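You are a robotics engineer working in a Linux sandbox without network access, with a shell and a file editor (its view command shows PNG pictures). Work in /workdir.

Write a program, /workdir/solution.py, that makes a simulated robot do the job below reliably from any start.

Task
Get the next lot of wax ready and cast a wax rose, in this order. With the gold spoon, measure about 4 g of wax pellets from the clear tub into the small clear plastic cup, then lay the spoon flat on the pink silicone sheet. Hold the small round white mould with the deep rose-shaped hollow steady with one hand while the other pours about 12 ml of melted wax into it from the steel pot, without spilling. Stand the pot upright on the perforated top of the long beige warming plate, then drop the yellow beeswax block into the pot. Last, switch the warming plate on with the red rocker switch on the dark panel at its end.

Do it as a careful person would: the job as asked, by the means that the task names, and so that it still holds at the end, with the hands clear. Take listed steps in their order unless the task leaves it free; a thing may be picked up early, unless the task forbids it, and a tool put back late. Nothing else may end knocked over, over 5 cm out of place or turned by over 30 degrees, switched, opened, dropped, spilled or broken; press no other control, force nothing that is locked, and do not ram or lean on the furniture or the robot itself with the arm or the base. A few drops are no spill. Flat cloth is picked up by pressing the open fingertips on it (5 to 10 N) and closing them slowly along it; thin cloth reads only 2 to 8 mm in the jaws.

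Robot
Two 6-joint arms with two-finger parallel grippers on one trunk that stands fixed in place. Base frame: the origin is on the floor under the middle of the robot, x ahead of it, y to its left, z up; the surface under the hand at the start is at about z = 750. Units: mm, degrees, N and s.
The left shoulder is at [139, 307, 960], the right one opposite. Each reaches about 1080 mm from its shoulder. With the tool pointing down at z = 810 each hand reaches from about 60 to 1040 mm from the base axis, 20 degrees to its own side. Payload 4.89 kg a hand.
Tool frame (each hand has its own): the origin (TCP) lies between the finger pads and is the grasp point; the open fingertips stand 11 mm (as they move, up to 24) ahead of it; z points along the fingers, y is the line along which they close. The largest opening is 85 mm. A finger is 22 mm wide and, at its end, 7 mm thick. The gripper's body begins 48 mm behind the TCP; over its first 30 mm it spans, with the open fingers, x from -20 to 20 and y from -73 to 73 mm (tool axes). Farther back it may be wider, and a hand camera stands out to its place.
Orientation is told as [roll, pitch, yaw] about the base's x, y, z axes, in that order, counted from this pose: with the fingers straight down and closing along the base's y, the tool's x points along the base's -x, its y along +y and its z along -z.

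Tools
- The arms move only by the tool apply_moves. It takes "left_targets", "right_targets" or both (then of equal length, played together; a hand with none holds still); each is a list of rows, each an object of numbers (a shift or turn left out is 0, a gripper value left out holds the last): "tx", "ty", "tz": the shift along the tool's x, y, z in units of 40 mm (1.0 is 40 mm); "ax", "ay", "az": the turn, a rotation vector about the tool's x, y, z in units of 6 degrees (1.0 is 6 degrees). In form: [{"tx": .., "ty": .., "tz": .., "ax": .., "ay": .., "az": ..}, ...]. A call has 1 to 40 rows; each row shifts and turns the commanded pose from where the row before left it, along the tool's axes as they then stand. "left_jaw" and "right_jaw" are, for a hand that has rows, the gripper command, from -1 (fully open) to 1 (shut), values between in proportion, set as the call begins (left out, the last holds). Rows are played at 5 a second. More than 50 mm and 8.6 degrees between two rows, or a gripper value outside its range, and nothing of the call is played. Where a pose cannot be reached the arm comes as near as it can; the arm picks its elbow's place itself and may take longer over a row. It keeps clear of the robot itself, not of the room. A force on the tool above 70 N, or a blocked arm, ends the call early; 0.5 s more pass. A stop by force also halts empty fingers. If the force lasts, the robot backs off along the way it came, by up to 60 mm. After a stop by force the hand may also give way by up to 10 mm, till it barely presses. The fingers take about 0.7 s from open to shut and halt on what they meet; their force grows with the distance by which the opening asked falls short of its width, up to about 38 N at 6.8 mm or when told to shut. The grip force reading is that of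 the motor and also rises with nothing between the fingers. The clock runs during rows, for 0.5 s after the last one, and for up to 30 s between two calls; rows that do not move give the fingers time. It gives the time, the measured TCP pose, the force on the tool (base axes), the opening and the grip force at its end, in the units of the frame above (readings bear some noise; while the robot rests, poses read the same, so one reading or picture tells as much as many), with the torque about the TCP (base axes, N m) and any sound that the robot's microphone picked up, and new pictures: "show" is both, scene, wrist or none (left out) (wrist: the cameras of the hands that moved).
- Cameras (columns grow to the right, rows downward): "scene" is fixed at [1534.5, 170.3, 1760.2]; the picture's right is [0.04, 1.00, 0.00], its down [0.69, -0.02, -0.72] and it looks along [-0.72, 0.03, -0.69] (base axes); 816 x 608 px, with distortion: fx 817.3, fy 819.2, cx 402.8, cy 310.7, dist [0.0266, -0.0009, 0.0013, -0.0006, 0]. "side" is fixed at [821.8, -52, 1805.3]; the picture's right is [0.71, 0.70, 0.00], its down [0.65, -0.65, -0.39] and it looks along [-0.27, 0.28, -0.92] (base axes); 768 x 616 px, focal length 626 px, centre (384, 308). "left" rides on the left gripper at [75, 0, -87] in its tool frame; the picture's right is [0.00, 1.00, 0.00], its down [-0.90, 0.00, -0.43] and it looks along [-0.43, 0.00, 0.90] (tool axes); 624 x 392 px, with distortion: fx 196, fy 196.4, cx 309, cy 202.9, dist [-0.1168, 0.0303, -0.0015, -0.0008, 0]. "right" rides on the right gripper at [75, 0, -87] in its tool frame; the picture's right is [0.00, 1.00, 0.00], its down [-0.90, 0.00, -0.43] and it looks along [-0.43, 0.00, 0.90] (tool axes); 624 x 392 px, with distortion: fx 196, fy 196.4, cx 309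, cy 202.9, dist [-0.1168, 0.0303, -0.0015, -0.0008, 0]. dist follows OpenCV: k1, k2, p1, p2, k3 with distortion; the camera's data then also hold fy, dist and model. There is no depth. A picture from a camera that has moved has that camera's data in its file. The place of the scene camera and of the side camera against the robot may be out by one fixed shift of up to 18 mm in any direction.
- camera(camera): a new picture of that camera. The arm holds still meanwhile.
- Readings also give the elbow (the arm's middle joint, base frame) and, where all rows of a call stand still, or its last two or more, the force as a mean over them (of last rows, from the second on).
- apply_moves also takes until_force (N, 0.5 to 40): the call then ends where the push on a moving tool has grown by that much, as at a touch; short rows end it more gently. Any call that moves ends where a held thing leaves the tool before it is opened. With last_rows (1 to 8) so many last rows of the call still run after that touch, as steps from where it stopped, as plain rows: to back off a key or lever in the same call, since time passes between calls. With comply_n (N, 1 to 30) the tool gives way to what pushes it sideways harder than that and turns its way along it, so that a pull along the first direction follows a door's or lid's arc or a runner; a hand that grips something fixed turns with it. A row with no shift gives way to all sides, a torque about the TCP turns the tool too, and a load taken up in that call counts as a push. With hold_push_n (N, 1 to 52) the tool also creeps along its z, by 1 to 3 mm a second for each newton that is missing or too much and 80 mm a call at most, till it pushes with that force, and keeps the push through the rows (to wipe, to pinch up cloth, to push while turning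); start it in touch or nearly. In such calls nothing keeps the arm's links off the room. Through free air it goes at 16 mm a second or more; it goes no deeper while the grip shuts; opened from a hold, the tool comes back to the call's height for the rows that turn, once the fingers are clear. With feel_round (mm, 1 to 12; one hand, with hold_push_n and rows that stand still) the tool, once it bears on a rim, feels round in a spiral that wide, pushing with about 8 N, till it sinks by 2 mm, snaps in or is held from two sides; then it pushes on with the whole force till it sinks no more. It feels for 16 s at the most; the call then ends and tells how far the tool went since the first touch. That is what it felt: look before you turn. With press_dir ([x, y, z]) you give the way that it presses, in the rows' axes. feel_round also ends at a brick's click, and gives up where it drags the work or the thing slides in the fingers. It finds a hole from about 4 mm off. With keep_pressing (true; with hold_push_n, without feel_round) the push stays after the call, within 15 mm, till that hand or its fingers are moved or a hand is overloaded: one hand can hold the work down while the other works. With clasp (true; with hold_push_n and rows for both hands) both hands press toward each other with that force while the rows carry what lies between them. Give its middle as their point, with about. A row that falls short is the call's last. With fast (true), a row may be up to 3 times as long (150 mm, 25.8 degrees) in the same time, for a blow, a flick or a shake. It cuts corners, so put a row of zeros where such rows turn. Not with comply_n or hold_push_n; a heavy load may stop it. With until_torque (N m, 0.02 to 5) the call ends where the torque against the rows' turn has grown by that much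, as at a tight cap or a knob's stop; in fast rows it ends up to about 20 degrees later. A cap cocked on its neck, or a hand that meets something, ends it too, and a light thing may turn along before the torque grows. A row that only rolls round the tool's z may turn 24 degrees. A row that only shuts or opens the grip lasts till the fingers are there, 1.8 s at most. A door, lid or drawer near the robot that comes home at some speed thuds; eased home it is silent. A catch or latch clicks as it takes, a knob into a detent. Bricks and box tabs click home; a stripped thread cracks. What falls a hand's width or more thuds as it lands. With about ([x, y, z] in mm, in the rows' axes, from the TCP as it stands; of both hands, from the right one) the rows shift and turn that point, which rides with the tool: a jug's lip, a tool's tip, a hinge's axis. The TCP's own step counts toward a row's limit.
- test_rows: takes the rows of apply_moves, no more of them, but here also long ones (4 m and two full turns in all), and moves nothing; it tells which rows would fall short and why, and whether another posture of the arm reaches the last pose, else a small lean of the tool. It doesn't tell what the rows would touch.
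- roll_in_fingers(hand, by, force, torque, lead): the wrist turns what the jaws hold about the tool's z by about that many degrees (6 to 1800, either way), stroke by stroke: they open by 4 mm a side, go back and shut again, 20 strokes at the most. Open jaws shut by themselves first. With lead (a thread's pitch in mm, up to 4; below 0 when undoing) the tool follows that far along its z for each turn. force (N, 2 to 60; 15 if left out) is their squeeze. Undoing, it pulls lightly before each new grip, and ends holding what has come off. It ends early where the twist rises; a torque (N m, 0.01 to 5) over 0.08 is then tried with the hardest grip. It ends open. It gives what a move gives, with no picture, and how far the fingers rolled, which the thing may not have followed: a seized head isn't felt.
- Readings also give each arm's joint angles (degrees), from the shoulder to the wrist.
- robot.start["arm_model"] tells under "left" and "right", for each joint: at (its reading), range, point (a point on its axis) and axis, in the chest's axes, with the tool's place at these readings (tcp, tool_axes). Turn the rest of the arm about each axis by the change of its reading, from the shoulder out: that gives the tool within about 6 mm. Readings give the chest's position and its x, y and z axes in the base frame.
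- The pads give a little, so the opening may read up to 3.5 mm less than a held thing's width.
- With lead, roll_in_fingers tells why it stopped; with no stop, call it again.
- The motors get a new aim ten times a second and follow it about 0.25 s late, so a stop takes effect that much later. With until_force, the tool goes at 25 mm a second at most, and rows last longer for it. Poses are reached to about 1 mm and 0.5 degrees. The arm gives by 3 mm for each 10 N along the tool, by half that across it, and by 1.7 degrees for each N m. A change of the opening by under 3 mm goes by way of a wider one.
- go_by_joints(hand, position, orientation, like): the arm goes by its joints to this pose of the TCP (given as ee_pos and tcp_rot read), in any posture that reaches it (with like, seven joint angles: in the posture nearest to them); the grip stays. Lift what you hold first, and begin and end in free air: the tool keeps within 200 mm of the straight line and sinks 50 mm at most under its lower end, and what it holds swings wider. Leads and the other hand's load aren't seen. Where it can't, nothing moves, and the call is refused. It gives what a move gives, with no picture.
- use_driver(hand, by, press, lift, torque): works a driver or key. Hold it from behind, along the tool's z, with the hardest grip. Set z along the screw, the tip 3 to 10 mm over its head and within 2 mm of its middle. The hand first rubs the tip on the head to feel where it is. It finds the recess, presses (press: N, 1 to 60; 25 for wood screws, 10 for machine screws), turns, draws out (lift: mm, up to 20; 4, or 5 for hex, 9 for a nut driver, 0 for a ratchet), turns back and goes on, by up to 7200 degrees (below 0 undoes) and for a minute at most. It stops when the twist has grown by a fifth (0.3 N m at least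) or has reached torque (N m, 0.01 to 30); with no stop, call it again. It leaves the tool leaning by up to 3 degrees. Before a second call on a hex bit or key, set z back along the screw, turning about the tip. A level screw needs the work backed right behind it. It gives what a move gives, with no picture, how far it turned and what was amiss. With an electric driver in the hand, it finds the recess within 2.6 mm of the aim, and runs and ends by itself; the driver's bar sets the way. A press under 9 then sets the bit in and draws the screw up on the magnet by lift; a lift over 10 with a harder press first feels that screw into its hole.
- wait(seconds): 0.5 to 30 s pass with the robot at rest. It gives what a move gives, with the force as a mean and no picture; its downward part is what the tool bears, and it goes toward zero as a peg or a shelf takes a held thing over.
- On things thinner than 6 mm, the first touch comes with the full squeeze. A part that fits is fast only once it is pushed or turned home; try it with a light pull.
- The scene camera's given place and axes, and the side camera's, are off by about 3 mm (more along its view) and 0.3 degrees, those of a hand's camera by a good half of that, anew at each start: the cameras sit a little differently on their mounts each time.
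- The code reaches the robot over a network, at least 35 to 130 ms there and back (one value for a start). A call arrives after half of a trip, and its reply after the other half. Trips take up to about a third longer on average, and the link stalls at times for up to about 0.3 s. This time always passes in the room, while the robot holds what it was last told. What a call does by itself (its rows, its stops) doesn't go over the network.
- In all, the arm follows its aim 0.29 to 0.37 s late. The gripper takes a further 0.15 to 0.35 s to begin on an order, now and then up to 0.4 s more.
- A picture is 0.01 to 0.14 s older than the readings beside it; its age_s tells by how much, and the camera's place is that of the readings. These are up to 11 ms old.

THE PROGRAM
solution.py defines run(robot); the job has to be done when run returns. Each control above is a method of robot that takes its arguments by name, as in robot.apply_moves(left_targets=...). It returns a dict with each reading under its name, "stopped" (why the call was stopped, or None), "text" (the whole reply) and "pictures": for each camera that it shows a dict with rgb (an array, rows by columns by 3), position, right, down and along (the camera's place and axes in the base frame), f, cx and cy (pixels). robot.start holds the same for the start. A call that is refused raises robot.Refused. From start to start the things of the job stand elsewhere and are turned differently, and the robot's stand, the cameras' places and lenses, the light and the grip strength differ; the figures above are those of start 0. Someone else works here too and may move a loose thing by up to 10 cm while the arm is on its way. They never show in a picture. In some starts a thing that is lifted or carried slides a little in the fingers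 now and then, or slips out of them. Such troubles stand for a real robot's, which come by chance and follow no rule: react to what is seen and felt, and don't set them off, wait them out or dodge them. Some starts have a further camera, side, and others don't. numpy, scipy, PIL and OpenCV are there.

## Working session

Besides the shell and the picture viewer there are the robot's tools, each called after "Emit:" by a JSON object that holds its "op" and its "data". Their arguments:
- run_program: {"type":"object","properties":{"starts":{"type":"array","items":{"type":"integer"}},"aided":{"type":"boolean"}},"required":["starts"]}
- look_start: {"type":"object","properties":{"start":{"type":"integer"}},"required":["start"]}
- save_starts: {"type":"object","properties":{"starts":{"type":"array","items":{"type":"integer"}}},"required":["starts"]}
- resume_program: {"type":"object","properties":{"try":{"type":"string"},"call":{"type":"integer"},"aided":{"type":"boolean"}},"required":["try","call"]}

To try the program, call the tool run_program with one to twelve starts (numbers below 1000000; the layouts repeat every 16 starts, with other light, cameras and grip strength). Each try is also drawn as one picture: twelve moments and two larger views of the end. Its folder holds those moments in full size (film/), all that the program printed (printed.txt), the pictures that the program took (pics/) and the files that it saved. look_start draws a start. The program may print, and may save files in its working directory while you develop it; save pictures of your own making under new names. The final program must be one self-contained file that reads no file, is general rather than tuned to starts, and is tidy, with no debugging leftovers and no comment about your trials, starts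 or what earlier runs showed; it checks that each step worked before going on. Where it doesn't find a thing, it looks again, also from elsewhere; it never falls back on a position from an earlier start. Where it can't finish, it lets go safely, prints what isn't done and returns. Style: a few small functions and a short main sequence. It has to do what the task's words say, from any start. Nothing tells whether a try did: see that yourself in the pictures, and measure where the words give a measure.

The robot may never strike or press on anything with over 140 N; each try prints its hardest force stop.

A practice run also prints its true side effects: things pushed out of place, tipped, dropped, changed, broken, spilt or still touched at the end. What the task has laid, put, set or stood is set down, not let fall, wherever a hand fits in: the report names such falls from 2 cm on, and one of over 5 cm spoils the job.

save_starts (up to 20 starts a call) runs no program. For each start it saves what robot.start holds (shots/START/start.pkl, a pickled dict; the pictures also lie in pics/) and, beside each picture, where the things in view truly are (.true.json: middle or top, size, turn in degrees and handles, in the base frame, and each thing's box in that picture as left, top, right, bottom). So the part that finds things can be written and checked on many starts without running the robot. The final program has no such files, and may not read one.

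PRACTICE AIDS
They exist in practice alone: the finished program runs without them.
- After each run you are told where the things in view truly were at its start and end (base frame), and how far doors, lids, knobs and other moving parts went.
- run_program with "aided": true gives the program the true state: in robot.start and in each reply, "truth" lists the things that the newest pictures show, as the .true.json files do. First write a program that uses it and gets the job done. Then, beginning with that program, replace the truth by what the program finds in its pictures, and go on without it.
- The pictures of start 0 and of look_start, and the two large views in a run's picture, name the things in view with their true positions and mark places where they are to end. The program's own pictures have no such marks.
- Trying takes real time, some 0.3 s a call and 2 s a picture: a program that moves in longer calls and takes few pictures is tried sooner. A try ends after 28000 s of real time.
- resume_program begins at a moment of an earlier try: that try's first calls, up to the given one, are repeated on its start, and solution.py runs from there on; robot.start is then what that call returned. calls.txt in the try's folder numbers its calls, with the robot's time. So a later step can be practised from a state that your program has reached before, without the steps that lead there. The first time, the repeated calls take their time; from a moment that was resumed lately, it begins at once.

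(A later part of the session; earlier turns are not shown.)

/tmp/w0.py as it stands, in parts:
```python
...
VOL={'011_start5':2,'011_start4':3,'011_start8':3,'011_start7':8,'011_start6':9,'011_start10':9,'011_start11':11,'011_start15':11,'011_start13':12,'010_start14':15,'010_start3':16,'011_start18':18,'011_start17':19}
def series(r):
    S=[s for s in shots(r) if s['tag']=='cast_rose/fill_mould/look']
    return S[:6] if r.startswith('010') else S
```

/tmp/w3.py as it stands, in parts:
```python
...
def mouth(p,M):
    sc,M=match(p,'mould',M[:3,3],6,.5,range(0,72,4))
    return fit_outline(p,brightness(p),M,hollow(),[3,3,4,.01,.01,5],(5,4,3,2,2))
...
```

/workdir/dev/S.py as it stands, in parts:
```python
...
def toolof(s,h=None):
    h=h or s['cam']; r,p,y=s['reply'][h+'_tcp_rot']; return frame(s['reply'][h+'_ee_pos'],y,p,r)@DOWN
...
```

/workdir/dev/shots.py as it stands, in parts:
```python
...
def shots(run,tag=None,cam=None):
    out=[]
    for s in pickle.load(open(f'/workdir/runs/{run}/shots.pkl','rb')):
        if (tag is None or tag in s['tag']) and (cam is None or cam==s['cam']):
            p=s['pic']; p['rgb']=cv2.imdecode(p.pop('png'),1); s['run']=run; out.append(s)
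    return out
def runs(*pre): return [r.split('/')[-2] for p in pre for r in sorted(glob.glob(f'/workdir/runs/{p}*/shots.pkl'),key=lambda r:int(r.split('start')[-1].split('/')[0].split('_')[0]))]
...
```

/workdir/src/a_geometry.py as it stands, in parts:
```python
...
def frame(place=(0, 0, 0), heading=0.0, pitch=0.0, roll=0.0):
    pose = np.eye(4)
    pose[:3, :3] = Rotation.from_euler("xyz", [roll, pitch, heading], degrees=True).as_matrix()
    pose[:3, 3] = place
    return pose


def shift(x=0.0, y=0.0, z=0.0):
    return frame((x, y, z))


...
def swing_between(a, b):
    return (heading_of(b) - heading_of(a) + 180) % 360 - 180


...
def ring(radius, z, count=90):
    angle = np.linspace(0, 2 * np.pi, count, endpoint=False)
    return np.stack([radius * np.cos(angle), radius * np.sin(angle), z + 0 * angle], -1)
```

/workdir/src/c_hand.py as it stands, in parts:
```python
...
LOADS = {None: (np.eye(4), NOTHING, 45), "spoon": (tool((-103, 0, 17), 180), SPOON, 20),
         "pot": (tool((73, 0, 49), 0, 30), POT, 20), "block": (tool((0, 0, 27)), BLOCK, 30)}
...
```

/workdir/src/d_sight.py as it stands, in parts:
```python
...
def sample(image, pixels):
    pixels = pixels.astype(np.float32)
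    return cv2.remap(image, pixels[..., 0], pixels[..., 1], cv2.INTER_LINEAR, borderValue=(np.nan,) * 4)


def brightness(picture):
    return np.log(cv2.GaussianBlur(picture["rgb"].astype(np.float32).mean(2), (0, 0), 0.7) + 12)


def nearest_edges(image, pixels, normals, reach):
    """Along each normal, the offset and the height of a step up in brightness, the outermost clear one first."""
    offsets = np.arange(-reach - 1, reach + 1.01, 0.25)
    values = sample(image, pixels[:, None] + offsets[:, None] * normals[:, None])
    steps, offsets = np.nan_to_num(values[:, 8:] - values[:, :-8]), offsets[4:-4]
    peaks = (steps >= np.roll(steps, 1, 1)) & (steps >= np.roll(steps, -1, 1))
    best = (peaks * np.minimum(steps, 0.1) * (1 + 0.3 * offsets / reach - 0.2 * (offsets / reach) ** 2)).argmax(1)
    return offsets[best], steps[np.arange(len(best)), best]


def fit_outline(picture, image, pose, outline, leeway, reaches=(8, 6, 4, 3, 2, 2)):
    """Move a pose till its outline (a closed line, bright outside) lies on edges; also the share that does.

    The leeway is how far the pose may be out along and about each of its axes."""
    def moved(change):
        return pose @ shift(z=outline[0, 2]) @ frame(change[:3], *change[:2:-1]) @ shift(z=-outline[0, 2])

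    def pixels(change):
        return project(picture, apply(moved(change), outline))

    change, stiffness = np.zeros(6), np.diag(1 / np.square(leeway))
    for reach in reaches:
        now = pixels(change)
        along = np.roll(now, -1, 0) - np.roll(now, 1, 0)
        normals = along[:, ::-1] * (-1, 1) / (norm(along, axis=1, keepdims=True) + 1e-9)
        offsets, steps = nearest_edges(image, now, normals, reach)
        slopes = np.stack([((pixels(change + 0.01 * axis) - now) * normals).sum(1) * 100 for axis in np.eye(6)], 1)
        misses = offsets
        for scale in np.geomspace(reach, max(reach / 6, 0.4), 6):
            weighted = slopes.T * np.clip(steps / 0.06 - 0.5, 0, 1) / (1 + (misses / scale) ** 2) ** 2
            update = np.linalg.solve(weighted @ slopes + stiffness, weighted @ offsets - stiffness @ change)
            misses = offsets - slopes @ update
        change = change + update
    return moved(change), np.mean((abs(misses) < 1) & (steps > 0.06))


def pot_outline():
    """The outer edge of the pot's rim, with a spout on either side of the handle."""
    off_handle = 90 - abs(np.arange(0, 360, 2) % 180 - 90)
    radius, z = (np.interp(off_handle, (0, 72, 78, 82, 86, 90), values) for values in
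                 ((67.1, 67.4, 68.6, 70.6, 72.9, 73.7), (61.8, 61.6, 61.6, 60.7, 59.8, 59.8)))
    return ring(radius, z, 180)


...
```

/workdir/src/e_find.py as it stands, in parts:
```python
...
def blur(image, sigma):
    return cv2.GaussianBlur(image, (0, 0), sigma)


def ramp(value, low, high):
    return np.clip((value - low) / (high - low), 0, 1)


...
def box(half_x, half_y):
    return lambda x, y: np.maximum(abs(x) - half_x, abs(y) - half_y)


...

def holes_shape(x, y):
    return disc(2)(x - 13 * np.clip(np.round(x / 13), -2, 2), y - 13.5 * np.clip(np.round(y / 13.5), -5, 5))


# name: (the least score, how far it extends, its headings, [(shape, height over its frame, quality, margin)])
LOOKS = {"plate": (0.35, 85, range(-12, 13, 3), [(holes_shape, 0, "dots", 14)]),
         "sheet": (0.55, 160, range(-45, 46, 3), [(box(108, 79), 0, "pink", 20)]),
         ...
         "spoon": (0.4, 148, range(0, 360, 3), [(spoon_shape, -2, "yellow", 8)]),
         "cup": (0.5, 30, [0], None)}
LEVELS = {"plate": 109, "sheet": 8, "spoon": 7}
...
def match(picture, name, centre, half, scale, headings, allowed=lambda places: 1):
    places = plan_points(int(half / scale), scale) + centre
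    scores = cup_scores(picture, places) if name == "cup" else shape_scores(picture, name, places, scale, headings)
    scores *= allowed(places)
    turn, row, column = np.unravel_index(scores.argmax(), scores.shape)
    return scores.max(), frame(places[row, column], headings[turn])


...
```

```bash
cd /workdir && for f in dev/log.py dev/aid.py dev/dry.py dev/S.py dev/D.py dev/shots.py dev/mont.py /tmp/s1.py /tmp/w0.py /tmp/w3.py /tmp/p2.py /tmp/ev2.py; do echo "=== $f"; cat $f; done; ls dev runs
```

```text
=== dev/log.py


# ======== development wrapper
import os, sys, pickle, traceback, time
LOG = []; SHOTS = []
def note(*a):
    line = ' '.join(str(np.round(x, 2).tolist()) if isinstance(x, (np.ndarray, float, np.floating)) else str(x) for x in a)
    open('log.txt', 'a').write(line + '\n')
def chain():
    f = sys._getframe(2); names = []
    while f and f.f_code.co_name != 'run':
        if f.f_code.co_name not in ('move', 'wrapped', '<genexpr>', '<listcomp>', 'real_run'): names.append(f.f_code.co_name)
        f = f.f_back
    return '/'.join(names[::-1])
class Proxy:
    def __init__(s, r): s.r = r; s.start = r.start; s.Refused = r.Refused; s.n = 0; s.truth = {}; s.job = None
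    def __getattr__(s, name):
        def call(**kw):
            r = getattr(s.r, name)(**kw); s.n += 1; tag = chain()
            h = 'left' if 'left_targets' in kw or kw.get('camera') == 'left' else 'right'
            extra = [l for l in r['text'].split('\n') if not l.startswith(('time_s', 'left', 'right', 'chest', 'truth'))]
            note(s.n, r['time_s'], tag, h[0], len(kw.get(h + '_targets', ())), r[h + '_ee_pos'], r[h + '_tcp_rot'], 'F', r[h + '_wrist_force'], 'w', r[h + '_gripper_width'], r[h + '_grip_force'], str(extra)[:260] if extra else '')
            if r.get('pictures'):
                s.truth = {t['name']: t for t in r.get('truth', [])}
                for c, p in r['pictures'].items():
                    hand = getattr(s.job, c, None)
                    SHOTS.append(dict(n=s.n, tag=tag, cam=c, t=r['time_s'], truth=s.truth, pic={**{k: v for k, v in p.items() if k != 'rgb'}, 'png': cv2.imencode('.png', p['rgb'])[1]},
                        reply={k: v for k, v in r.items() if k.startswith(('left_', 'right_'))}, things=dict(s.job.left.things), held=hand and hand.held, grip=hand and hand.grip, extra=dict(EXTRA)))
            return r
        return call
EXTRA = {}
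real_run, real_job = run, Job
def Job(robot):
    robot.job = real_job(robot); return robot.job
def run(robot):
    global PROXY, START
    PROXY = Proxy(robot); t0 = time.time()
    try: START = int(os.getcwd().split('start')[-1].split('_')[0])
    except ValueError: START = 0
    try: real_run(PROXY)
    except Exception as e:
        note(traceback.format_exc()); print('EXC', repr(e))
    pickle.dump(SHOTS, open('shots.pkl', 'wb'))
=== dev/aid.py

NAMES = dict(plate='warming plate top', sheet='pink silicone mould sheet', tub='tub of wax pellets', pot='steel melting pot', mould='white rose mould',
             block='yellow beeswax block', spoon='gold wax spoon', cup='small weighing cup', switch='red warming plate switch')
def true_pose(name, t):
    if name == 'plate': return frame(t['top'])
    if name == 'switch': return frame(t['handles'][0])
    x, y, z = t['centre']
    if name == 'sheet': return frame((x, y, 758))
    if name == 'pot': return frame((x, y, t['foot_top_z'][0]), t['yaw']) @ shift(-41)
    if name == 'spoon': return frame((x, y, 757), t['yaw'] + 180) @ shift(60)
    return frame((x, y, 750), t['yaw'] if name == 'block' else 0)
def find(name, pictures, things):
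    for s in SHOTS[::-1][:len(pictures)]:
        if NAMES[name] in s['truth']: return true_pose(name, s['truth'][NAMES[name]])
=== dev/dry.py
"""kinematic dry run of solution.py with true places"""
import sys,os,pickle,copy,numpy as np; sys.path.insert(0,'/workdir/dev')
from truth import truth
src=open('/workdir/solution.py').read()
def dry(i,seed=None):
    os.makedirs(f'/tmp/dry/start{i}',exist_ok=True); os.chdir(f'/tmp/dry/start{i}')
    if os.path.exists('log.txt'): os.remove('log.txt')
    g={}; exec(src,g); frame,DOWN,shift=g['frame'],g['DOWN'],g['shift']; Rotation=g['Rotation']
    T=copy.deepcopy(truth(i)); T['red warming plate switch']=dict(name='red warming plate switch',handles=[np.array(T['warming plate top']['top'])+[60,169,-73]])
    if seed is not None:
        rng=np.random.default_rng(seed*100+i); L=['tub of wax pellets','steel melting pot','white rose mould','yellow beeswax block','gold wax spoon','small weighing cup']
        def discs(n):
            t=T[n]; d=np.array([np.cos(np.radians(t['yaw'])),np.sin(np.radians(t['yaw']))]); c=np.array(t['centre'][:2])
            return {'steel melting pot':[(c-41*d,74),(c+90*d,30),(c+130*d,25),(c-130*d,25)],'gold wax spoon':[(c+k*d,15) for k in(-60,-30,0,30,60)]}.get(n,[(c,t['size'][0]/2)])
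        for n in rng.permutation(L)[:2]:
            old=dict(T[n])
            for k in range(200):
                a=rng.uniform(0,6.3); T[n]['centre']=list(np.array(old['centre'])+rng.uniform(50,100)*np.array([np.cos(a),np.sin(a),0])); T[n]['yaw']=old['yaw']+rng.uniform(-25,25)
                if all(300<c[0]-r and c[0]+r<(T['warming plate top']['top'][0]-85) and c[1]+r<640 for c,r in discs(n)) and all(np.linalg.norm(c-d)>r+s+20 for m in L if m!=n for c,r in discs(n) for d,s in discs(m)): break
            else: T[n]=old
    st=pickle.load(open(f'/workdir/shots/{i}/start.pkl','rb'))
    class R:
        class Refused(Exception): pass
        start=st; t=0; w={'left':85,'right':85}; spare=99
        P={h:frame(st[h+'_ee_pos'])@DOWN for h in('left','right')}
        def apply_moves(s,**kw):
            h='left' if 'left_targets' in kw else 'right'; c=g['chain'].__call__() if 0 else ''; f=sys._getframe()
            while f: c+=f.f_code.co_name+' '+str(f.f_locals.get('name','') if f.f_code.co_name=='pick_up' else ''); f=f.f_back
            rows=kw[h+'_targets']; assert 0<len(rows)<=40; Ps=[s.P[h]]; stop=None
            if 'until_force' in kw and ('set_down' in c or 'switch_on' in c): rows=rows[:len(rows)//2]; stop='as much as was asked'
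            for r in rows:
                t=np.array([r.get(k,0) for k in('tx','ty','tz')])*40; a=np.array([r.get(k,0) for k in('ax','ay','az')])*6
                assert np.linalg.norm(t)<50 and np.linalg.norm(a)<8.6
                M=np.eye(4); M[:3,3]=t; M[:3,:3]=Rotation.from_rotvec(a,degrees=True).as_matrix(); Ps.append(Ps[-1]@M)
            s.P[h]=Ps[-1]; s.t+=.6+.2*len(rows); s.spare=min(s.spare,g['posture'](1 if h=='left' else -1,np.array(Ps))[0])
            if h+'_jaw' in kw:
                w=(1-kw[h+'_jaw'])*42.5; s.w[h]=max(w,(4.3 if 'spoon' in c else 36 if 'pot' in c else 29) if 'pick_up' in c else 66 if 'hold_mould' in c else 0)
            j=g['PROXY'].job
            if j.right.held=='pot':
                p=s.P['right']@np.linalg.inv(j.right.grip); T['steel melting pot'].update(centre=list((p@[41,0,38,1])[:3]),yaw=g['heading_of'](p),foot_top_z=[p[2,3],0])
            r=dict(stopped=stop,text='',time_s=round(s.t,1),truth=list(copy.deepcopy(T).values()))
            for k in s.P: r.update({k+'_ee_pos':s.P[k][:3,3].round(1).tolist(),k+'_tcp_rot':Rotation.from_matrix((s.P[k]@DOWN)[:3,:3]).as_euler('xyz',degrees=True).round(2).tolist(),k+'_gripper_width':s.w[k],k+'_grip_force':0,k+'_wrist_force':[0,0,0],k+'_joint angles':[1]*7})
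            if 'show' in kw: r['pictures']={h:dict(st['pictures'][h],rgb=np.zeros((4,4,3),np.uint8))}
            return r
    def cpg(hand): hand.look(); hand.grip=np.linalg.inv(shift(68,0,60)@frame(pitch=-9)@shift(-68,0,-60))@g['LOADS']['pot'][0]; return 1
    g['check_pot_grip']=cpg
    if os.path.exists('/workdir/dev/dry_patch.py'): exec(open('/workdir/dev/dry_patch.py').read(),g)
    low=[99,'']; br=g['Hand'].travel
    def travel(self,goal,**o):
        room=self.route(goal)[0]
        if room<low[0]: low[:]=room,g['chain']()
        br(self,goal,**o)
    g['Hand'].travel=travel
    import time; t=time.time(); r=R(); g['run'](r); print(i,seed,'t %.0f cpu %.1f spare %.0f room %.0f %s'%(r.t,time.time()-t,r.spare,*low))
if __name__=='__main__':
    for seed in ([int(a) for a in sys.argv[1:]] or [None]):
        for i in range(16): dry(i,seed)
=== dev/S.py
import sys,glob; sys.path.insert(0,'/workdir/dev')
for f in sorted(glob.glob('/workdir/src/*.py')): exec(compile(open(f).read(),f,'exec'))
exec(open('/workdir/dev/aid.py').read().split('def find')[0])
from shots import *; from mont import mont
import cam
np.set_printoptions(suppress=True,precision=1,linewidth=170)
def toolof(s,h=None):
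    h=h or s['cam']; r,p,y=s['reply'][h+'_tcp_rot']; return frame(s['reply'][h+'_ee_pos'],y,p,r)@DOWN
def tp(s,name):
    t=s['truth'].get(NAMES[name]); return None if t is None else true_pose(name,t)
def dots(im,p,X,col=(0,0,255),sc=1,off=(0,0)):
    for u,v in project(p,np.asarray(X,float).reshape(-1,3)):
        u=(u-off[0]+.5)*sc-.5; v=(v-off[1]+.5)*sc-.5
        if 0<=u<im.shape[1]-1 and 0<=v<im.shape[0]-1: im[int(round(v)),int(round(u))]=col
    return im
def segment(a,b,n=200): return np.linspace(a,b,n)
=== dev/D.py
from dev.S import *
def alltruth(S):
    T={}
    for s in S:
        for k,v in s['truth'].items(): T.setdefault(k,v)
    return T
def offn(p,X): d=np.asarray(X)[:3]-p['position']; return np.degrees(np.arctan2(norm(d[:2]),-d[2]))
=== dev/shots.py
import pickle,cv2,numpy as np,glob
def shots(run,tag=None,cam=None):
    out=[]
    for s in pickle.load(open(f'/workdir/runs/{run}/shots.pkl','rb')):
        if (tag is None or tag in s['tag']) and (cam is None or cam==s['cam']):
            p=s['pic']; p['rgb']=cv2.imdecode(p.pop('png'),1); s['run']=run; out.append(s)
    return out
def runs(*pre): return [r.split('/')[-2] for p in pre for r in sorted(glob.glob(f'/workdir/runs/{p}*/shots.pkl'),key=lambda r:int(r.split('start')[-1].split('/')[0].split('_')[0]))]
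def bgr(s,crop=None):
    i=s['pic']['rgb'][:,:,::-1]
    return i if crop is None else i[crop[1]:crop[3],crop[0]:crop[2]]
=== dev/mont.py
import sys,cv2,numpy as np
def mont(ims,cols,out,scale=1,labels=None):
    h=max(i.shape[0] for i in ims); w=max(i.shape[1] for i in ims)
    rows=(len(ims)+cols-1)//cols
    M=np.zeros((rows*int(h*scale),cols*int(w*scale),3),np.uint8)
    for k,i in enumerate(ims):
        if i.ndim==2: i=np.dstack([i]*3)
        i=cv2.resize(i,None,fx=scale,fy=scale,interpolation=cv2.INTER_CUBIC)[:int(h*scale),:int(w*scale)].copy()
        if labels: cv2.putText(i,str(labels[k]),(4,14),0,.5,(0,255,255),1)
        y,x=(k//cols)*int(h*scale),(k%cols)*int(w*scale)
        M[y:y+i.shape[0],x:x+i.shape[1]]=i
    cv2.imwrite(out,M)
if __name__=='__main__':
    out,cols,scale=sys.argv[1],int(sys.argv[2]),float(sys.argv[3]); crop=None; fs=sys.argv[4:]
    if ',' in fs[0]: crop=list(map(int,fs[0].split(','))); fs=fs[1:]
    ims=[cv2.imread(f) for f in fs]
    if crop: ims=[i[crop[1]:crop[3],crop[0]:crop[2]] for i in ims]
    mont(ims,cols,out,scale,[f.split('/')[-1] for f in fs])
=== /tmp/s1.py
import sys; sys.path.insert(0,'/workdir')
from dev.D import *
def spoon_outline():
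    x=np.concatenate([15.5*np.cos(np.linspace(0,2.95,50)),np.linspace(-17,-70,18)]); y=np.concatenate([10.5*np.sin(np.linspace(0,2.95,50)),np.full(18,1.7)])
    return np.stack([np.r_[x,x[:0:-1]],np.r_[y,-y[:0:-1]],np.zeros(2*len(x)-1)],-1)
def gold(p):
    c=np.log(blur(p['rgb'].astype(np.float32),.6)+12); return ramp(c[...,0]-c[...,2],.3,1.3)
if __name__=='__main__':
  ims=[];L=[]
  for r in runs('010'):
    S=shots(r,'measure_pellets')[1:]; grip=LOADS['spoon'][0]; out=[]
    for k,s in enumerate(S):
        p=s['pic']; T=toolof(s)
        P,share=fit_outline(p,-.5*gold(p),T@inv(grip),spoon_outline(),[3,2,2,1,1.5,1])
        G=inv(T)@P; t=s['truth'][NAMES['spoon']]
        if 'scoop/approach' in s['tag'] or k==len(S)-1:
            print(r[4:],k,'%.2f'%share,G[:3,3],turn_between(inv(LOADS['spoon'][0]),G),'centre',(G@[-60,0,-3.5,1])[:3],'true',(inv(T)@[*t['centre'],1])[:3],t['tilt'])
        if k in(0,1,5,6,11,len(S)-1):
            im=cv2.resize(bgr(s,(270,0,350,130)),None,fx=2,fy=2,interpolation=cv2.INTER_CUBIC); ims.append(dots(im,p,apply(P,spoon_outline()),sc=2,off=(270,0))); L.append('%.2f'%share)
        if share>.6: grip=inv(G)
  mont(ims,9,'/tmp/a.png',1,L)
=== /tmp/w0.py
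import sys; sys.path.insert(0,'/workdir')
from dev.D import *
VOL={'011_start5':2,'011_start4':3,'011_start8':3,'011_start7':8,'011_start6':9,'011_start10':9,'011_start11':11,'011_start15':11,'011_start13':12,'010_start14':15,'010_start3':16,'011_start18':18,'011_start17':19}
def series(r):
    S=[s for s in shots(r) if s['tag']=='cast_rose/fill_mould/look']
    return S[:6] if r.startswith('010') else S
=== /tmp/w3.py
exec(open('/tmp/w0.py').read())
def hollow(): return ring(22.1+4.3*abs(np.cos(np.radians(7.5*np.arange(120)))),36,120)
def tint(p):
    l=np.log(blur(p['rgb'].astype(np.float32),.8)+12); return l@np.float32([-.7,1,-.3])
def mouth(p,M):
    sc,M=match(p,'mould',M[:3,3],6,.5,range(0,72,4))
    return fit_outline(p,brightness(p),M,hollow(),[3,3,4,.01,.01,5],(5,4,3,2,2))
for r,v in VOL.items():
    S=series(r); a=S[0]; F0,sh=mouth(a['pic'],tp(a,'mould')); out=''
    for b in S[1:]:
        p=b['pic']; F,sh=fit_outline(p,brightness(p),F0,hollow(),[1,1,1,.01,.01,1],(3,2,2)); 
        def prof(L,R):
            X=np.array([[ring(R+d,l,60) for l in L] for d in(-1.8,-.9,.9,1.8)]).reshape(-1,60,3)
            D=sample(tint(p),project(p,apply(F,X)))-sample(tint(a['pic']),project(a['pic'],apply(F0,X))); D=D.reshape(4,len(L),60)
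            c=(inv(F)@[*p['position'],1])[:2]; far=ring(1,0,60)[:,:2]@c/norm(c)<.3
            return (D[:2]-D[2:]).mean(0)[:,far].mean(1)
        L=np.arange(4,30,.25); Rs=np.arange(18,24,.25); Z=np.array([prof(L,R) for R in Rs]); i,j=np.unravel_index(Z.argmax(),Z.shape); z=prof(L,21.)
        out+=' | %s: %.0f'%(b['extra'].get('tilt'),z.max()*1000)+(' L%.1f'%L[z.argmax()] if z.max()>.005 else '')
    print(r[4:],v,'%.2f dz %.1f'%(sh,F[2,3]-750),'R %.2f L %.1f'%(Rs[i],L[j]),out)
=== /tmp/p2.py
exec(open('/tmp/cache.py').read())
E=[]
for r,s,P,o,T in cases('pot'):
    if 'pick_up' in s['tag']:
        p=s['pic']; Q=find('pot',[p],{'plate':T['plate']}); F,sh=fit_outline(p,brightness(p),Q,pot_outline(),[4,4,2,.01,.01,2]); E.append([*(inv(P)@Q)[:2,3],*(inv(P)@F)[:3,3],swing_between(P,F),sh*10])
print(np.array(E).std(0),abs(np.array(E)).max(0),np.array(E).mean(0))
LOOKS['rim']=(0.3,90,[0],[(border(rim_shape,2.5),61.5,'edge',5)])
LOOKS['switch']=(0.3,20,[0],[(box(8,6),-5,'red',6)])
for r in runs('010'):
    S=shots(r); T=alltruth(S); g=lambda t:[s for s in S if s['tag'].startswith(t)]
    s=g('lay_spoon/look')[0]; P=tp(s,'spoon')@shift(z=8); sc,Q=refine(s['pic'],'spoon',P@shift(4,3),20); print(r,'spoon %.2f'%sc,(inv(P)@Q)[:2,3],(inv(tp(s,'sheet'))@Q@shift(-60))[:2,3],end=' ')
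    if not g('switch_on'): print(); continue
    for s in g('stand_pot/look')[1:]+g('drop_block/approach'):
        P=tp(s,'pot'); sc,Q=refine(s['pic'],'rim',P@shift(4,3),25); print('rim %.2f'%sc,(inv(P)@Q)[:2,3],'(%.2f)'%refine(s['pic'],'rim',P@shift(45,13),25)[0],end=' ')
    for s in g('stand_pot/look')[1:]+g('drop_block/look'):
        sc,Q=match(s['pic'],'block',tp(s,'pot')[:3,3]+[0,0,3],25,1,range(0,180,10)); print('block %.2f'%sc,end=' ')
    print(s['truth'][NAMES['block']]['centre'][2],end=' ')
    s=g('switch_on')[0]; P=tp(s,'switch'); sc,Q=refine(s['pic'],'switch',P@shift(4,3),20); print('switch %.2f'%sc,(Q-P)[:2,3])
    pl=find('plate',[x['pic'] for x in g('survey')],{}); print('   in plate frame',(inv(pl)@P)[:3,3],(inv(pl)@true_pose('plate',T[NAMES['plate']]))[:3,3])
exec(open('/tmp/w3.py').read().split('for r,v in')[0])
for r,v in VOL.items():
    out=''
    for b in series(r):
        p=b['pic']; F,sh=mouth(p,tp(b,'mould')); L=np.arange(12,34,.25)
        X=np.array([[ring(21+d,l,60) for l in L] for d in(-1.8,-.9,.9,1.8)]).reshape(-1,60,3); D=sample(tint(p),project(p,apply(F,X))).reshape(4,len(L),60)
        c=(inv(F)@[*p['position'],1])[:2]; far=ring(1,0,60)[:,:2]@c/norm(c)<.3; z=(D[:2]-D[2:]).mean(0)[:,far].mean(1)
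        out+=' | %.0f L%.1f'%(z.max()*1000,L[z.argmax()])
    print(r[4:],v,'%.2f'%sh,out)
=== /tmp/ev2.py
exec(open('/tmp/cache.py').read())
import time, dev.S as M
last=[]
_r=M.refine
def ref(*a):
    x=_r(*a); last.append(x[0]); return x
M.refine=ref
def err(name,P,Q):
    if Q is None: return [np.nan]*3
    per={'block':180}.get(name,360); return [*(Q-P)[:2,3],(heading_of(inv(P)@Q)+per/2)%per-per/2 if name not in('mould','cup','tub') else 0]
R={}
for r in runs(*sys.argv[2:]):
    S=shots(r); T=alltruth(S); pics=[s['pic'] for s in S if 'survey' in s['tag']]; things={}; t0=time.time()
    if sys.argv[1]=='s':
      for n in ("plate", "sheet", "tub", "pot", "mould", "block", "spoon", "cup"):
        last.clear(); Q=find(n,pics,things); P=true_pose(n,T[NAMES[n]]); things[n]=P if Q is None else Q; e=err(n,P,Q); R.setdefault(n,[]).append([max(last),*e])
        if not norm(e[:2])<14: print(r,n,np.round(last,2).tolist(),e)
    else:
      for s in S:
        for n,v in VIEW.items():
            if any(x in s['tag'] for x in v) and 'drop_block/approach' not in s['tag']:
                last.clear(); Q=find(n,[s['pic']],{k:true_pose(k,T[NAMES[k]]) for k in('plate','tub','mould') if not(k=='mould' and n=='block')}); P=tp(s,n); e=err(n,P,Q); R.setdefault(n,[]).append([max(last),*e])
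                if not norm(e[:2])<6: print(r,n,np.round(last,2).tolist(),e)
print('time',time.time()-t0)
for n,Z in R.items():
    Z=np.array(Z); print(n,len(Z),'score %.2f %.2f'%(Z[:,0].min(),np.median(Z[:,0])),'mean',np.nanmean(Z[:,1:],0),'sd',np.nanstd(Z[:,1:],0),'max',np.nanmax(abs(Z[:,1:]),0))
dev:
D.py
S.py
aid.py
base.py
cam.py
dry.py
fit.py
kin.py
log.py
mont.py
shots.py
truth.py

runs:
002_start0
003_start0
004_start0
005_start4
006_start4
007_start20
007_start4
009_start100
009_start116
009_start132
009_start148
009_start164
009_start180
009_start20
009_start36
009_start4
009_start52
009_start68
009_start84
010_start0
010_start1
010_start14
010_start2
010_start3
010_start9
011_start10
011_start11
011_start12
011_start13
011_start15
011_start17
011_start18
011_start4
011_start5
011_start6
011_start7
011_start8
012_start11
012_start17
012_start4
012_start6
```

View /workdir/start0/pics/000_scene.png

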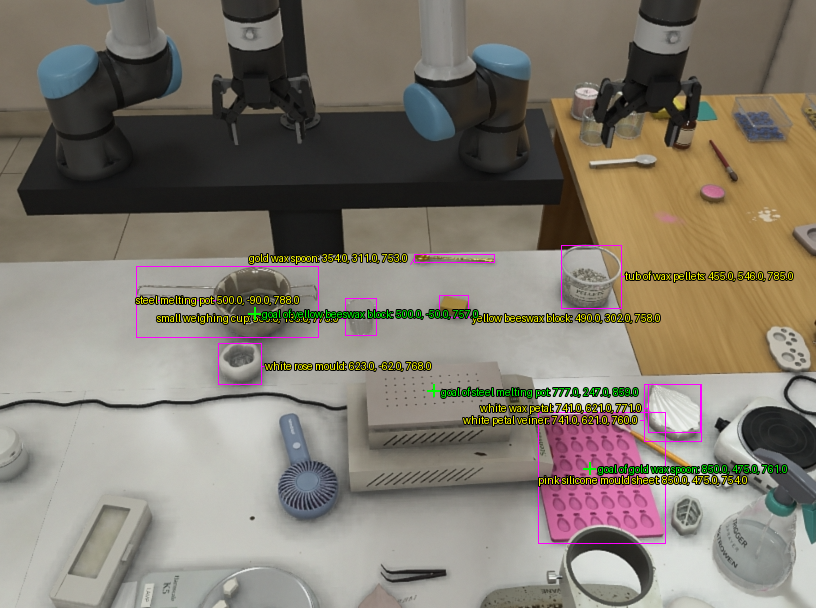

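```bash
cd /workdir && cp -r src /tmp/src_bak1 && python - <<'EOF'
import re
p='src/d_sight.py'; s=open(p).read()
s=s[:s.index('def pot_outline')]
s=s.replace('''"""Along each normal, the offset and the height of a step up in brightness, the outermost clear one first."""''','''"""Along each normal, the offset and the height of a step in brightness, the outermost clear one first."""''')
s=s.replace("steps, offsets = np.nan_to_num(values[:, 8:] - values[:, :-8]), offsets[4:-4]","steps, offsets = np.nan_to_num(abs(values[:, 8:] - values[:, :-8])), offsets[4:-4]")
s=s.replace("(a closed line, bright outside)","(a closed line)")
s+='''def best_fit(picture, image, starts, outline, leeway):
    return max((fit_outline(picture, image, start, outline, leeway) for start in starts), key=lambda fit: fit[1])


def pot_outline():
    """The outer edge of the pot's rim, with a spout on either side of the handle."""
    off_handle = 90 - abs(np.arange(0, 360, 2) % 180 - 90)
    radius, z = (np.interp(off_handle, (0, 72, 78, 82, 86, 90), values) for values in
                 ((67.1, 67.4, 68.6, 70.6, 72.9, 73.7), (61.8, 61.6, 61.6, 60.7, 59.8, 59.8)))
    return ring(radius, z, 180)


def spoon_outline():
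    angle = np.linspace(0, 2.95, 50)
    x, y = np.r_[15.5 * np.cos(angle), np.linspace(-17, -70, 18)], np.r_[10.5 * np.sin(angle), np.full(18, 1.7)]
    return np.stack([np.r_[x, x[:0:-1]], np.r_[y, -y[:0:-1]], np.zeros(2 * len(x) - 1)], -1)


def hollow_outline():
    """The five petals of the mould's mouth."""
    return ring(22.1 + 4.3 * abs(np.cos(np.radians(7.5 * np.arange(120)))), 36, 120)
'''
open(p,'w').write(s)
p='src/e_find.py'; s=open(p).read()
s=s.replace('''def holes_shape(x, y):
''','''def holes_shape(x, y):
    x, y = x + 5 + 0.038 * y, y + 3.5 - 0.038 * x
''').replace('"plate": (0.35, 85,','"plate": (0.35, 90,')
s=s.replace('''         "cup": (0.5, 30, [0], None)}''','''         "switch": (0.35, 20, [0], [(box(8, 6), -5, "red", 6)]),
         "cup": (0.5, 30, [0], None)}''')
open(p,'w').write(s)
EOF
cat > /tmp/t1.py <<'EOF'
import sys; sys.path.insert(0,'/workdir')
from dev.D import *
import dev.S as M
def signed(image, pixels, normals, reach):
    offsets = np.arange(-reach - 1, reach + 1.01, 0.25)
    values = sample(image, pixels[:, None] + offsets[:, None] * normals[:, None])
    steps, offsets = np.nan_to_num(values[:, 8:] - values[:, :-8]), offsets[4:-4]
    peaks = (steps >= np.roll(steps, 1, 1)) & (steps >= np.roll(steps, -1, 1))
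    best = (peaks * np.minimum(steps, 0.1) * (1 + 0.3 * offsets / reach - 0.2 * (offsets / reach) ** 2)).argmax(1)
    return offsets[best], steps[np.arange(len(best)), best]
unsigned=M.nearest_edges
def gold(p):
    c=np.log(blur(p['rgb'].astype(np.float32),.6)+12); return ramp(c[...,0]-c[...,2],.3,1.3)
exec(open('/tmp/w0.py').read().split('import *')[1])
for nm,f in(('signed',signed),('abs',unsigned)):
    M.nearest_edges=f; print(nm)
    for r in runs('010'):
        S=shots(r,'measure_pellets')[1:]; N=LOADS['spoon'][0]; grip=N; out=[];sh=[]
        for k,s in enumerate(S):
            p=s['pic']; T=toolof(s)
            P,share=fit_outline(p,-.5*gold(p),T@inv(grip),spoon_outline(),[3,2,2,.1,.1,.1]); b=(N@inv(T)@P)[:3,3]; sh.append(share); out.append(b)
            if share>.5: grip=inv(frame(b,0,np.degrees(np.arctan2(-b[2],103+b[0]))))@N
        out=np.array(out); print(r,'share %.2f %.2f'%(min(sh),np.median(sh)),'z',out[:,2].round().astype(int).tolist(),'x',out[:,0].min().round(),out[:,0].max().round())
    E=[]
    for r,v in VOL.items():
        for b in series(r):
            p=b['pic']; sc,Q=match(p,'mould',tp(b,'mould')[:3,3],6,.5,range(0,72,4)); F,sh=fit_outline(p,brightness(p),Q,hollow_outline(),[3,3,4,.01,.01,5],(5,4,3,2,2)); E.append([*(F-tp(b,'mould'))[:3,3],sh*10])
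    E=np.array(E); print('mould',E.mean(0),E.std(0),E.min(0),E.max(0))
    E=[]
    for r in runs('010','011'):
        for s in shots(r,'take_pot/pick_up'):
            P=tp(s,'pot'); p=s['pic']
            F,sh=best_fit(p,brightness(p),[P@shift(x+5,y-3) for x in(-14,0,14) for y in(-14,0,14)],pot_outline(),[4,4,2,.01,.01,2]); E.append([*(inv(P)@F)[:3,3],swing_between(P,F),sh*10])
    E=np.array(E); print('pot',E.mean(0),E.std(0),E.min(0),E.max(0)); E=[]
    for r in runs('010'):
        for s in shots(r,'stand_pot/look')[1:]+shots(r,'drop_block/approach'):
            P=tp(s,'pot'); p=s['pic']
            F,sh=best_fit(p,brightness(p),[P@shift(x+5,y-3) for x in(-14,0,14) for y in(-14,0,14)],pot_outline(),[4,4,2,.01,.01,2]); W=best_fit(p,brightness(p),[P@shift(x+60,y-30) for x in(-14,0,14) for y in(-14,0,14)],pot_outline(),[4,4,2,.01,.01,2])[1]; E.append([*(inv(P)@F)[:3,3],swing_between(P,F),sh*10,W*10])
    E=np.array(E); print('pot on plate',E.mean(0),E.std(0),E.min(0),E.max(0))
EOF
python /tmp/t1.py
```

```text
signed
010_start0 share 0.47 0.58 z [-2, -1, -2, -2, -2, -2, 0, 0, 0, 0, 0, 0, -1, -1, -1, -1, 1, 1, 1, 1, 1, 1, 1, 1, 0, 0, 0] x -3.0 -1.0
010_start1 share 0.39 0.69 z [-1, -1, -2, -2, 0, 0, 0, -1, -1, 0, -1, 1, 0, 0, 0, 0, 2, 2, 2, 2, 2, 2, 2, 2, 0, 0, 0] x -1.0 0.0
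010_start2 share 0.47 0.74 z [-5, -3, -1, -1, -2, -4, -3, -4, -4, -4, -4, -4, -4, -4, -4, -4, -3, -3, -3, -3, -3, -3, -4, -3, -5, -5, -5] x -4.0 -3.0
010_start3 share 0.35 0.69 z [0, -1, -1, -1, -10, -11, -7, -9, -9, -13, -13, -8, -8, -8, -8, -8, -7, -7, -7, -8, -9, -9, -9, -9, -12, -13, -13] x -0.0 2.0
010_start9 share 0.47 0.75 z [-1, -2, -3, -3, -3, -2, 1, -4, -4, -4, -8, -5, -6, -6, -7, -11, -4, -4, -3, -6, -6, -10, -10, -10, -14, -15, -15] x -0.0 1.0
010_start14 share 0.44 0.75 z [-3, -4, -4, -4, -4, -7, -4, -5, -5, -5, -12, -7, -10, -10, -10, -10, -7, -7, -7, -7, -7, -6, -6, -7, -8, -8, -8] x -4.0 -3.0
mould [-0.   0.1  0.1  9.4] [1.5 1.5 1.9 0.4] [-1.7 -2.6 -5.3  8.3] [3.7 2.4 2.1 9.9]
pot [-0.4 -0.1  0.1 -0.1  8.1] [1.1 1.  2.7 0.3 0.9] [-2.8 -1.6 -4.9 -0.6  5.9] [1.6 1.4 6.2 0.6 9.3]
pot on plate [-0.5 -0.5 -0.9  0.3  6.8  1.7] [2.6 1.3 1.9 0.6 1.2 0.2] [-4.2 -1.8 -3.8 -0.3  4.3  1.4] [3.  2.5 1.6 1.4 8.1 1.9]
abs
010_start0 share 0.50 0.59 z [-2, -1, -2, -2, -2, -2, 0, 0, 0, 0, 0, 0, -1, -1, -1, -1, 1, 1, 1, 0, 0, 1, 1, 1, 0, 0, 0] x -3.0 -1.0
010_start1 share 0.39 0.72 z [-1, -1, -2, -2, 0, 0, 0, -1, -1, 0, -1, 1, 0, 0, 0, 0, 2, 2, 2, 1, 2, 2, 2, 2, 0, 0, 0] x -1.0 0.0
010_start2 share 0.46 0.74 z [-5, -3, -1, -1, -2, -4, -3, -4, -3, -4, -4, -4, -4, -4, -4, -4, -3, -3, -3, -3, -3, -3, -4, -4, -5, -5, -5] x -4.0 -3.0
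010_start3 share 0.34 0.72 z [0, -1, -1, -1, -10, -11, -7, -9, -9, -13, -13, -8, -8, -8, -8, -8, -7, -7, -7, -9, -9, -9, -9, -9, -12, -12, -13] x -0.0 2.0
010_start9 share 0.50 0.73 z [-1, -2, -3, -3, -3, -2, 1, -4, -4, -4, -8, -5, -7, -6, -7, -11, -4, -4, -3, -6, -7, -10, -11, -11, -14, -15, -15] x 0.0 1.0
010_start14 share 0.46 0.75 z [-3, -4, -4, -4, -4, -7, -4, -5, -5, -5, -12, -7, -10, -10, -10, -10, -7, -7, -7, -7, -7, -7, -6, -7, -8, -8, -8] x -4.0 -3.0
mould [-0.   0.1  0.1  9.4] [1.5 1.5 1.9 0.4] [-1.7 -2.6 -5.2  8.3] [3.7 2.4 2.1 9.9]
pot [-0.8 -0.1 -0.2 -0.   8.9] [1.1 1.  2.7 0.4 0.5] [-3.1 -1.6 -5.4 -0.8  7.8] [1.1 1.4 6.1 0.7 9.8]
pot on plate [-0.6 -0.3 -1.1 -0.   8.2  2.2] [2.1 1.4 2.4 0.3 0.5 0.3] [-3.9 -2.  -4.9 -0.4  7.7  1.8] [3.  2.6 1.3 0.5 9.1 2.7]
```

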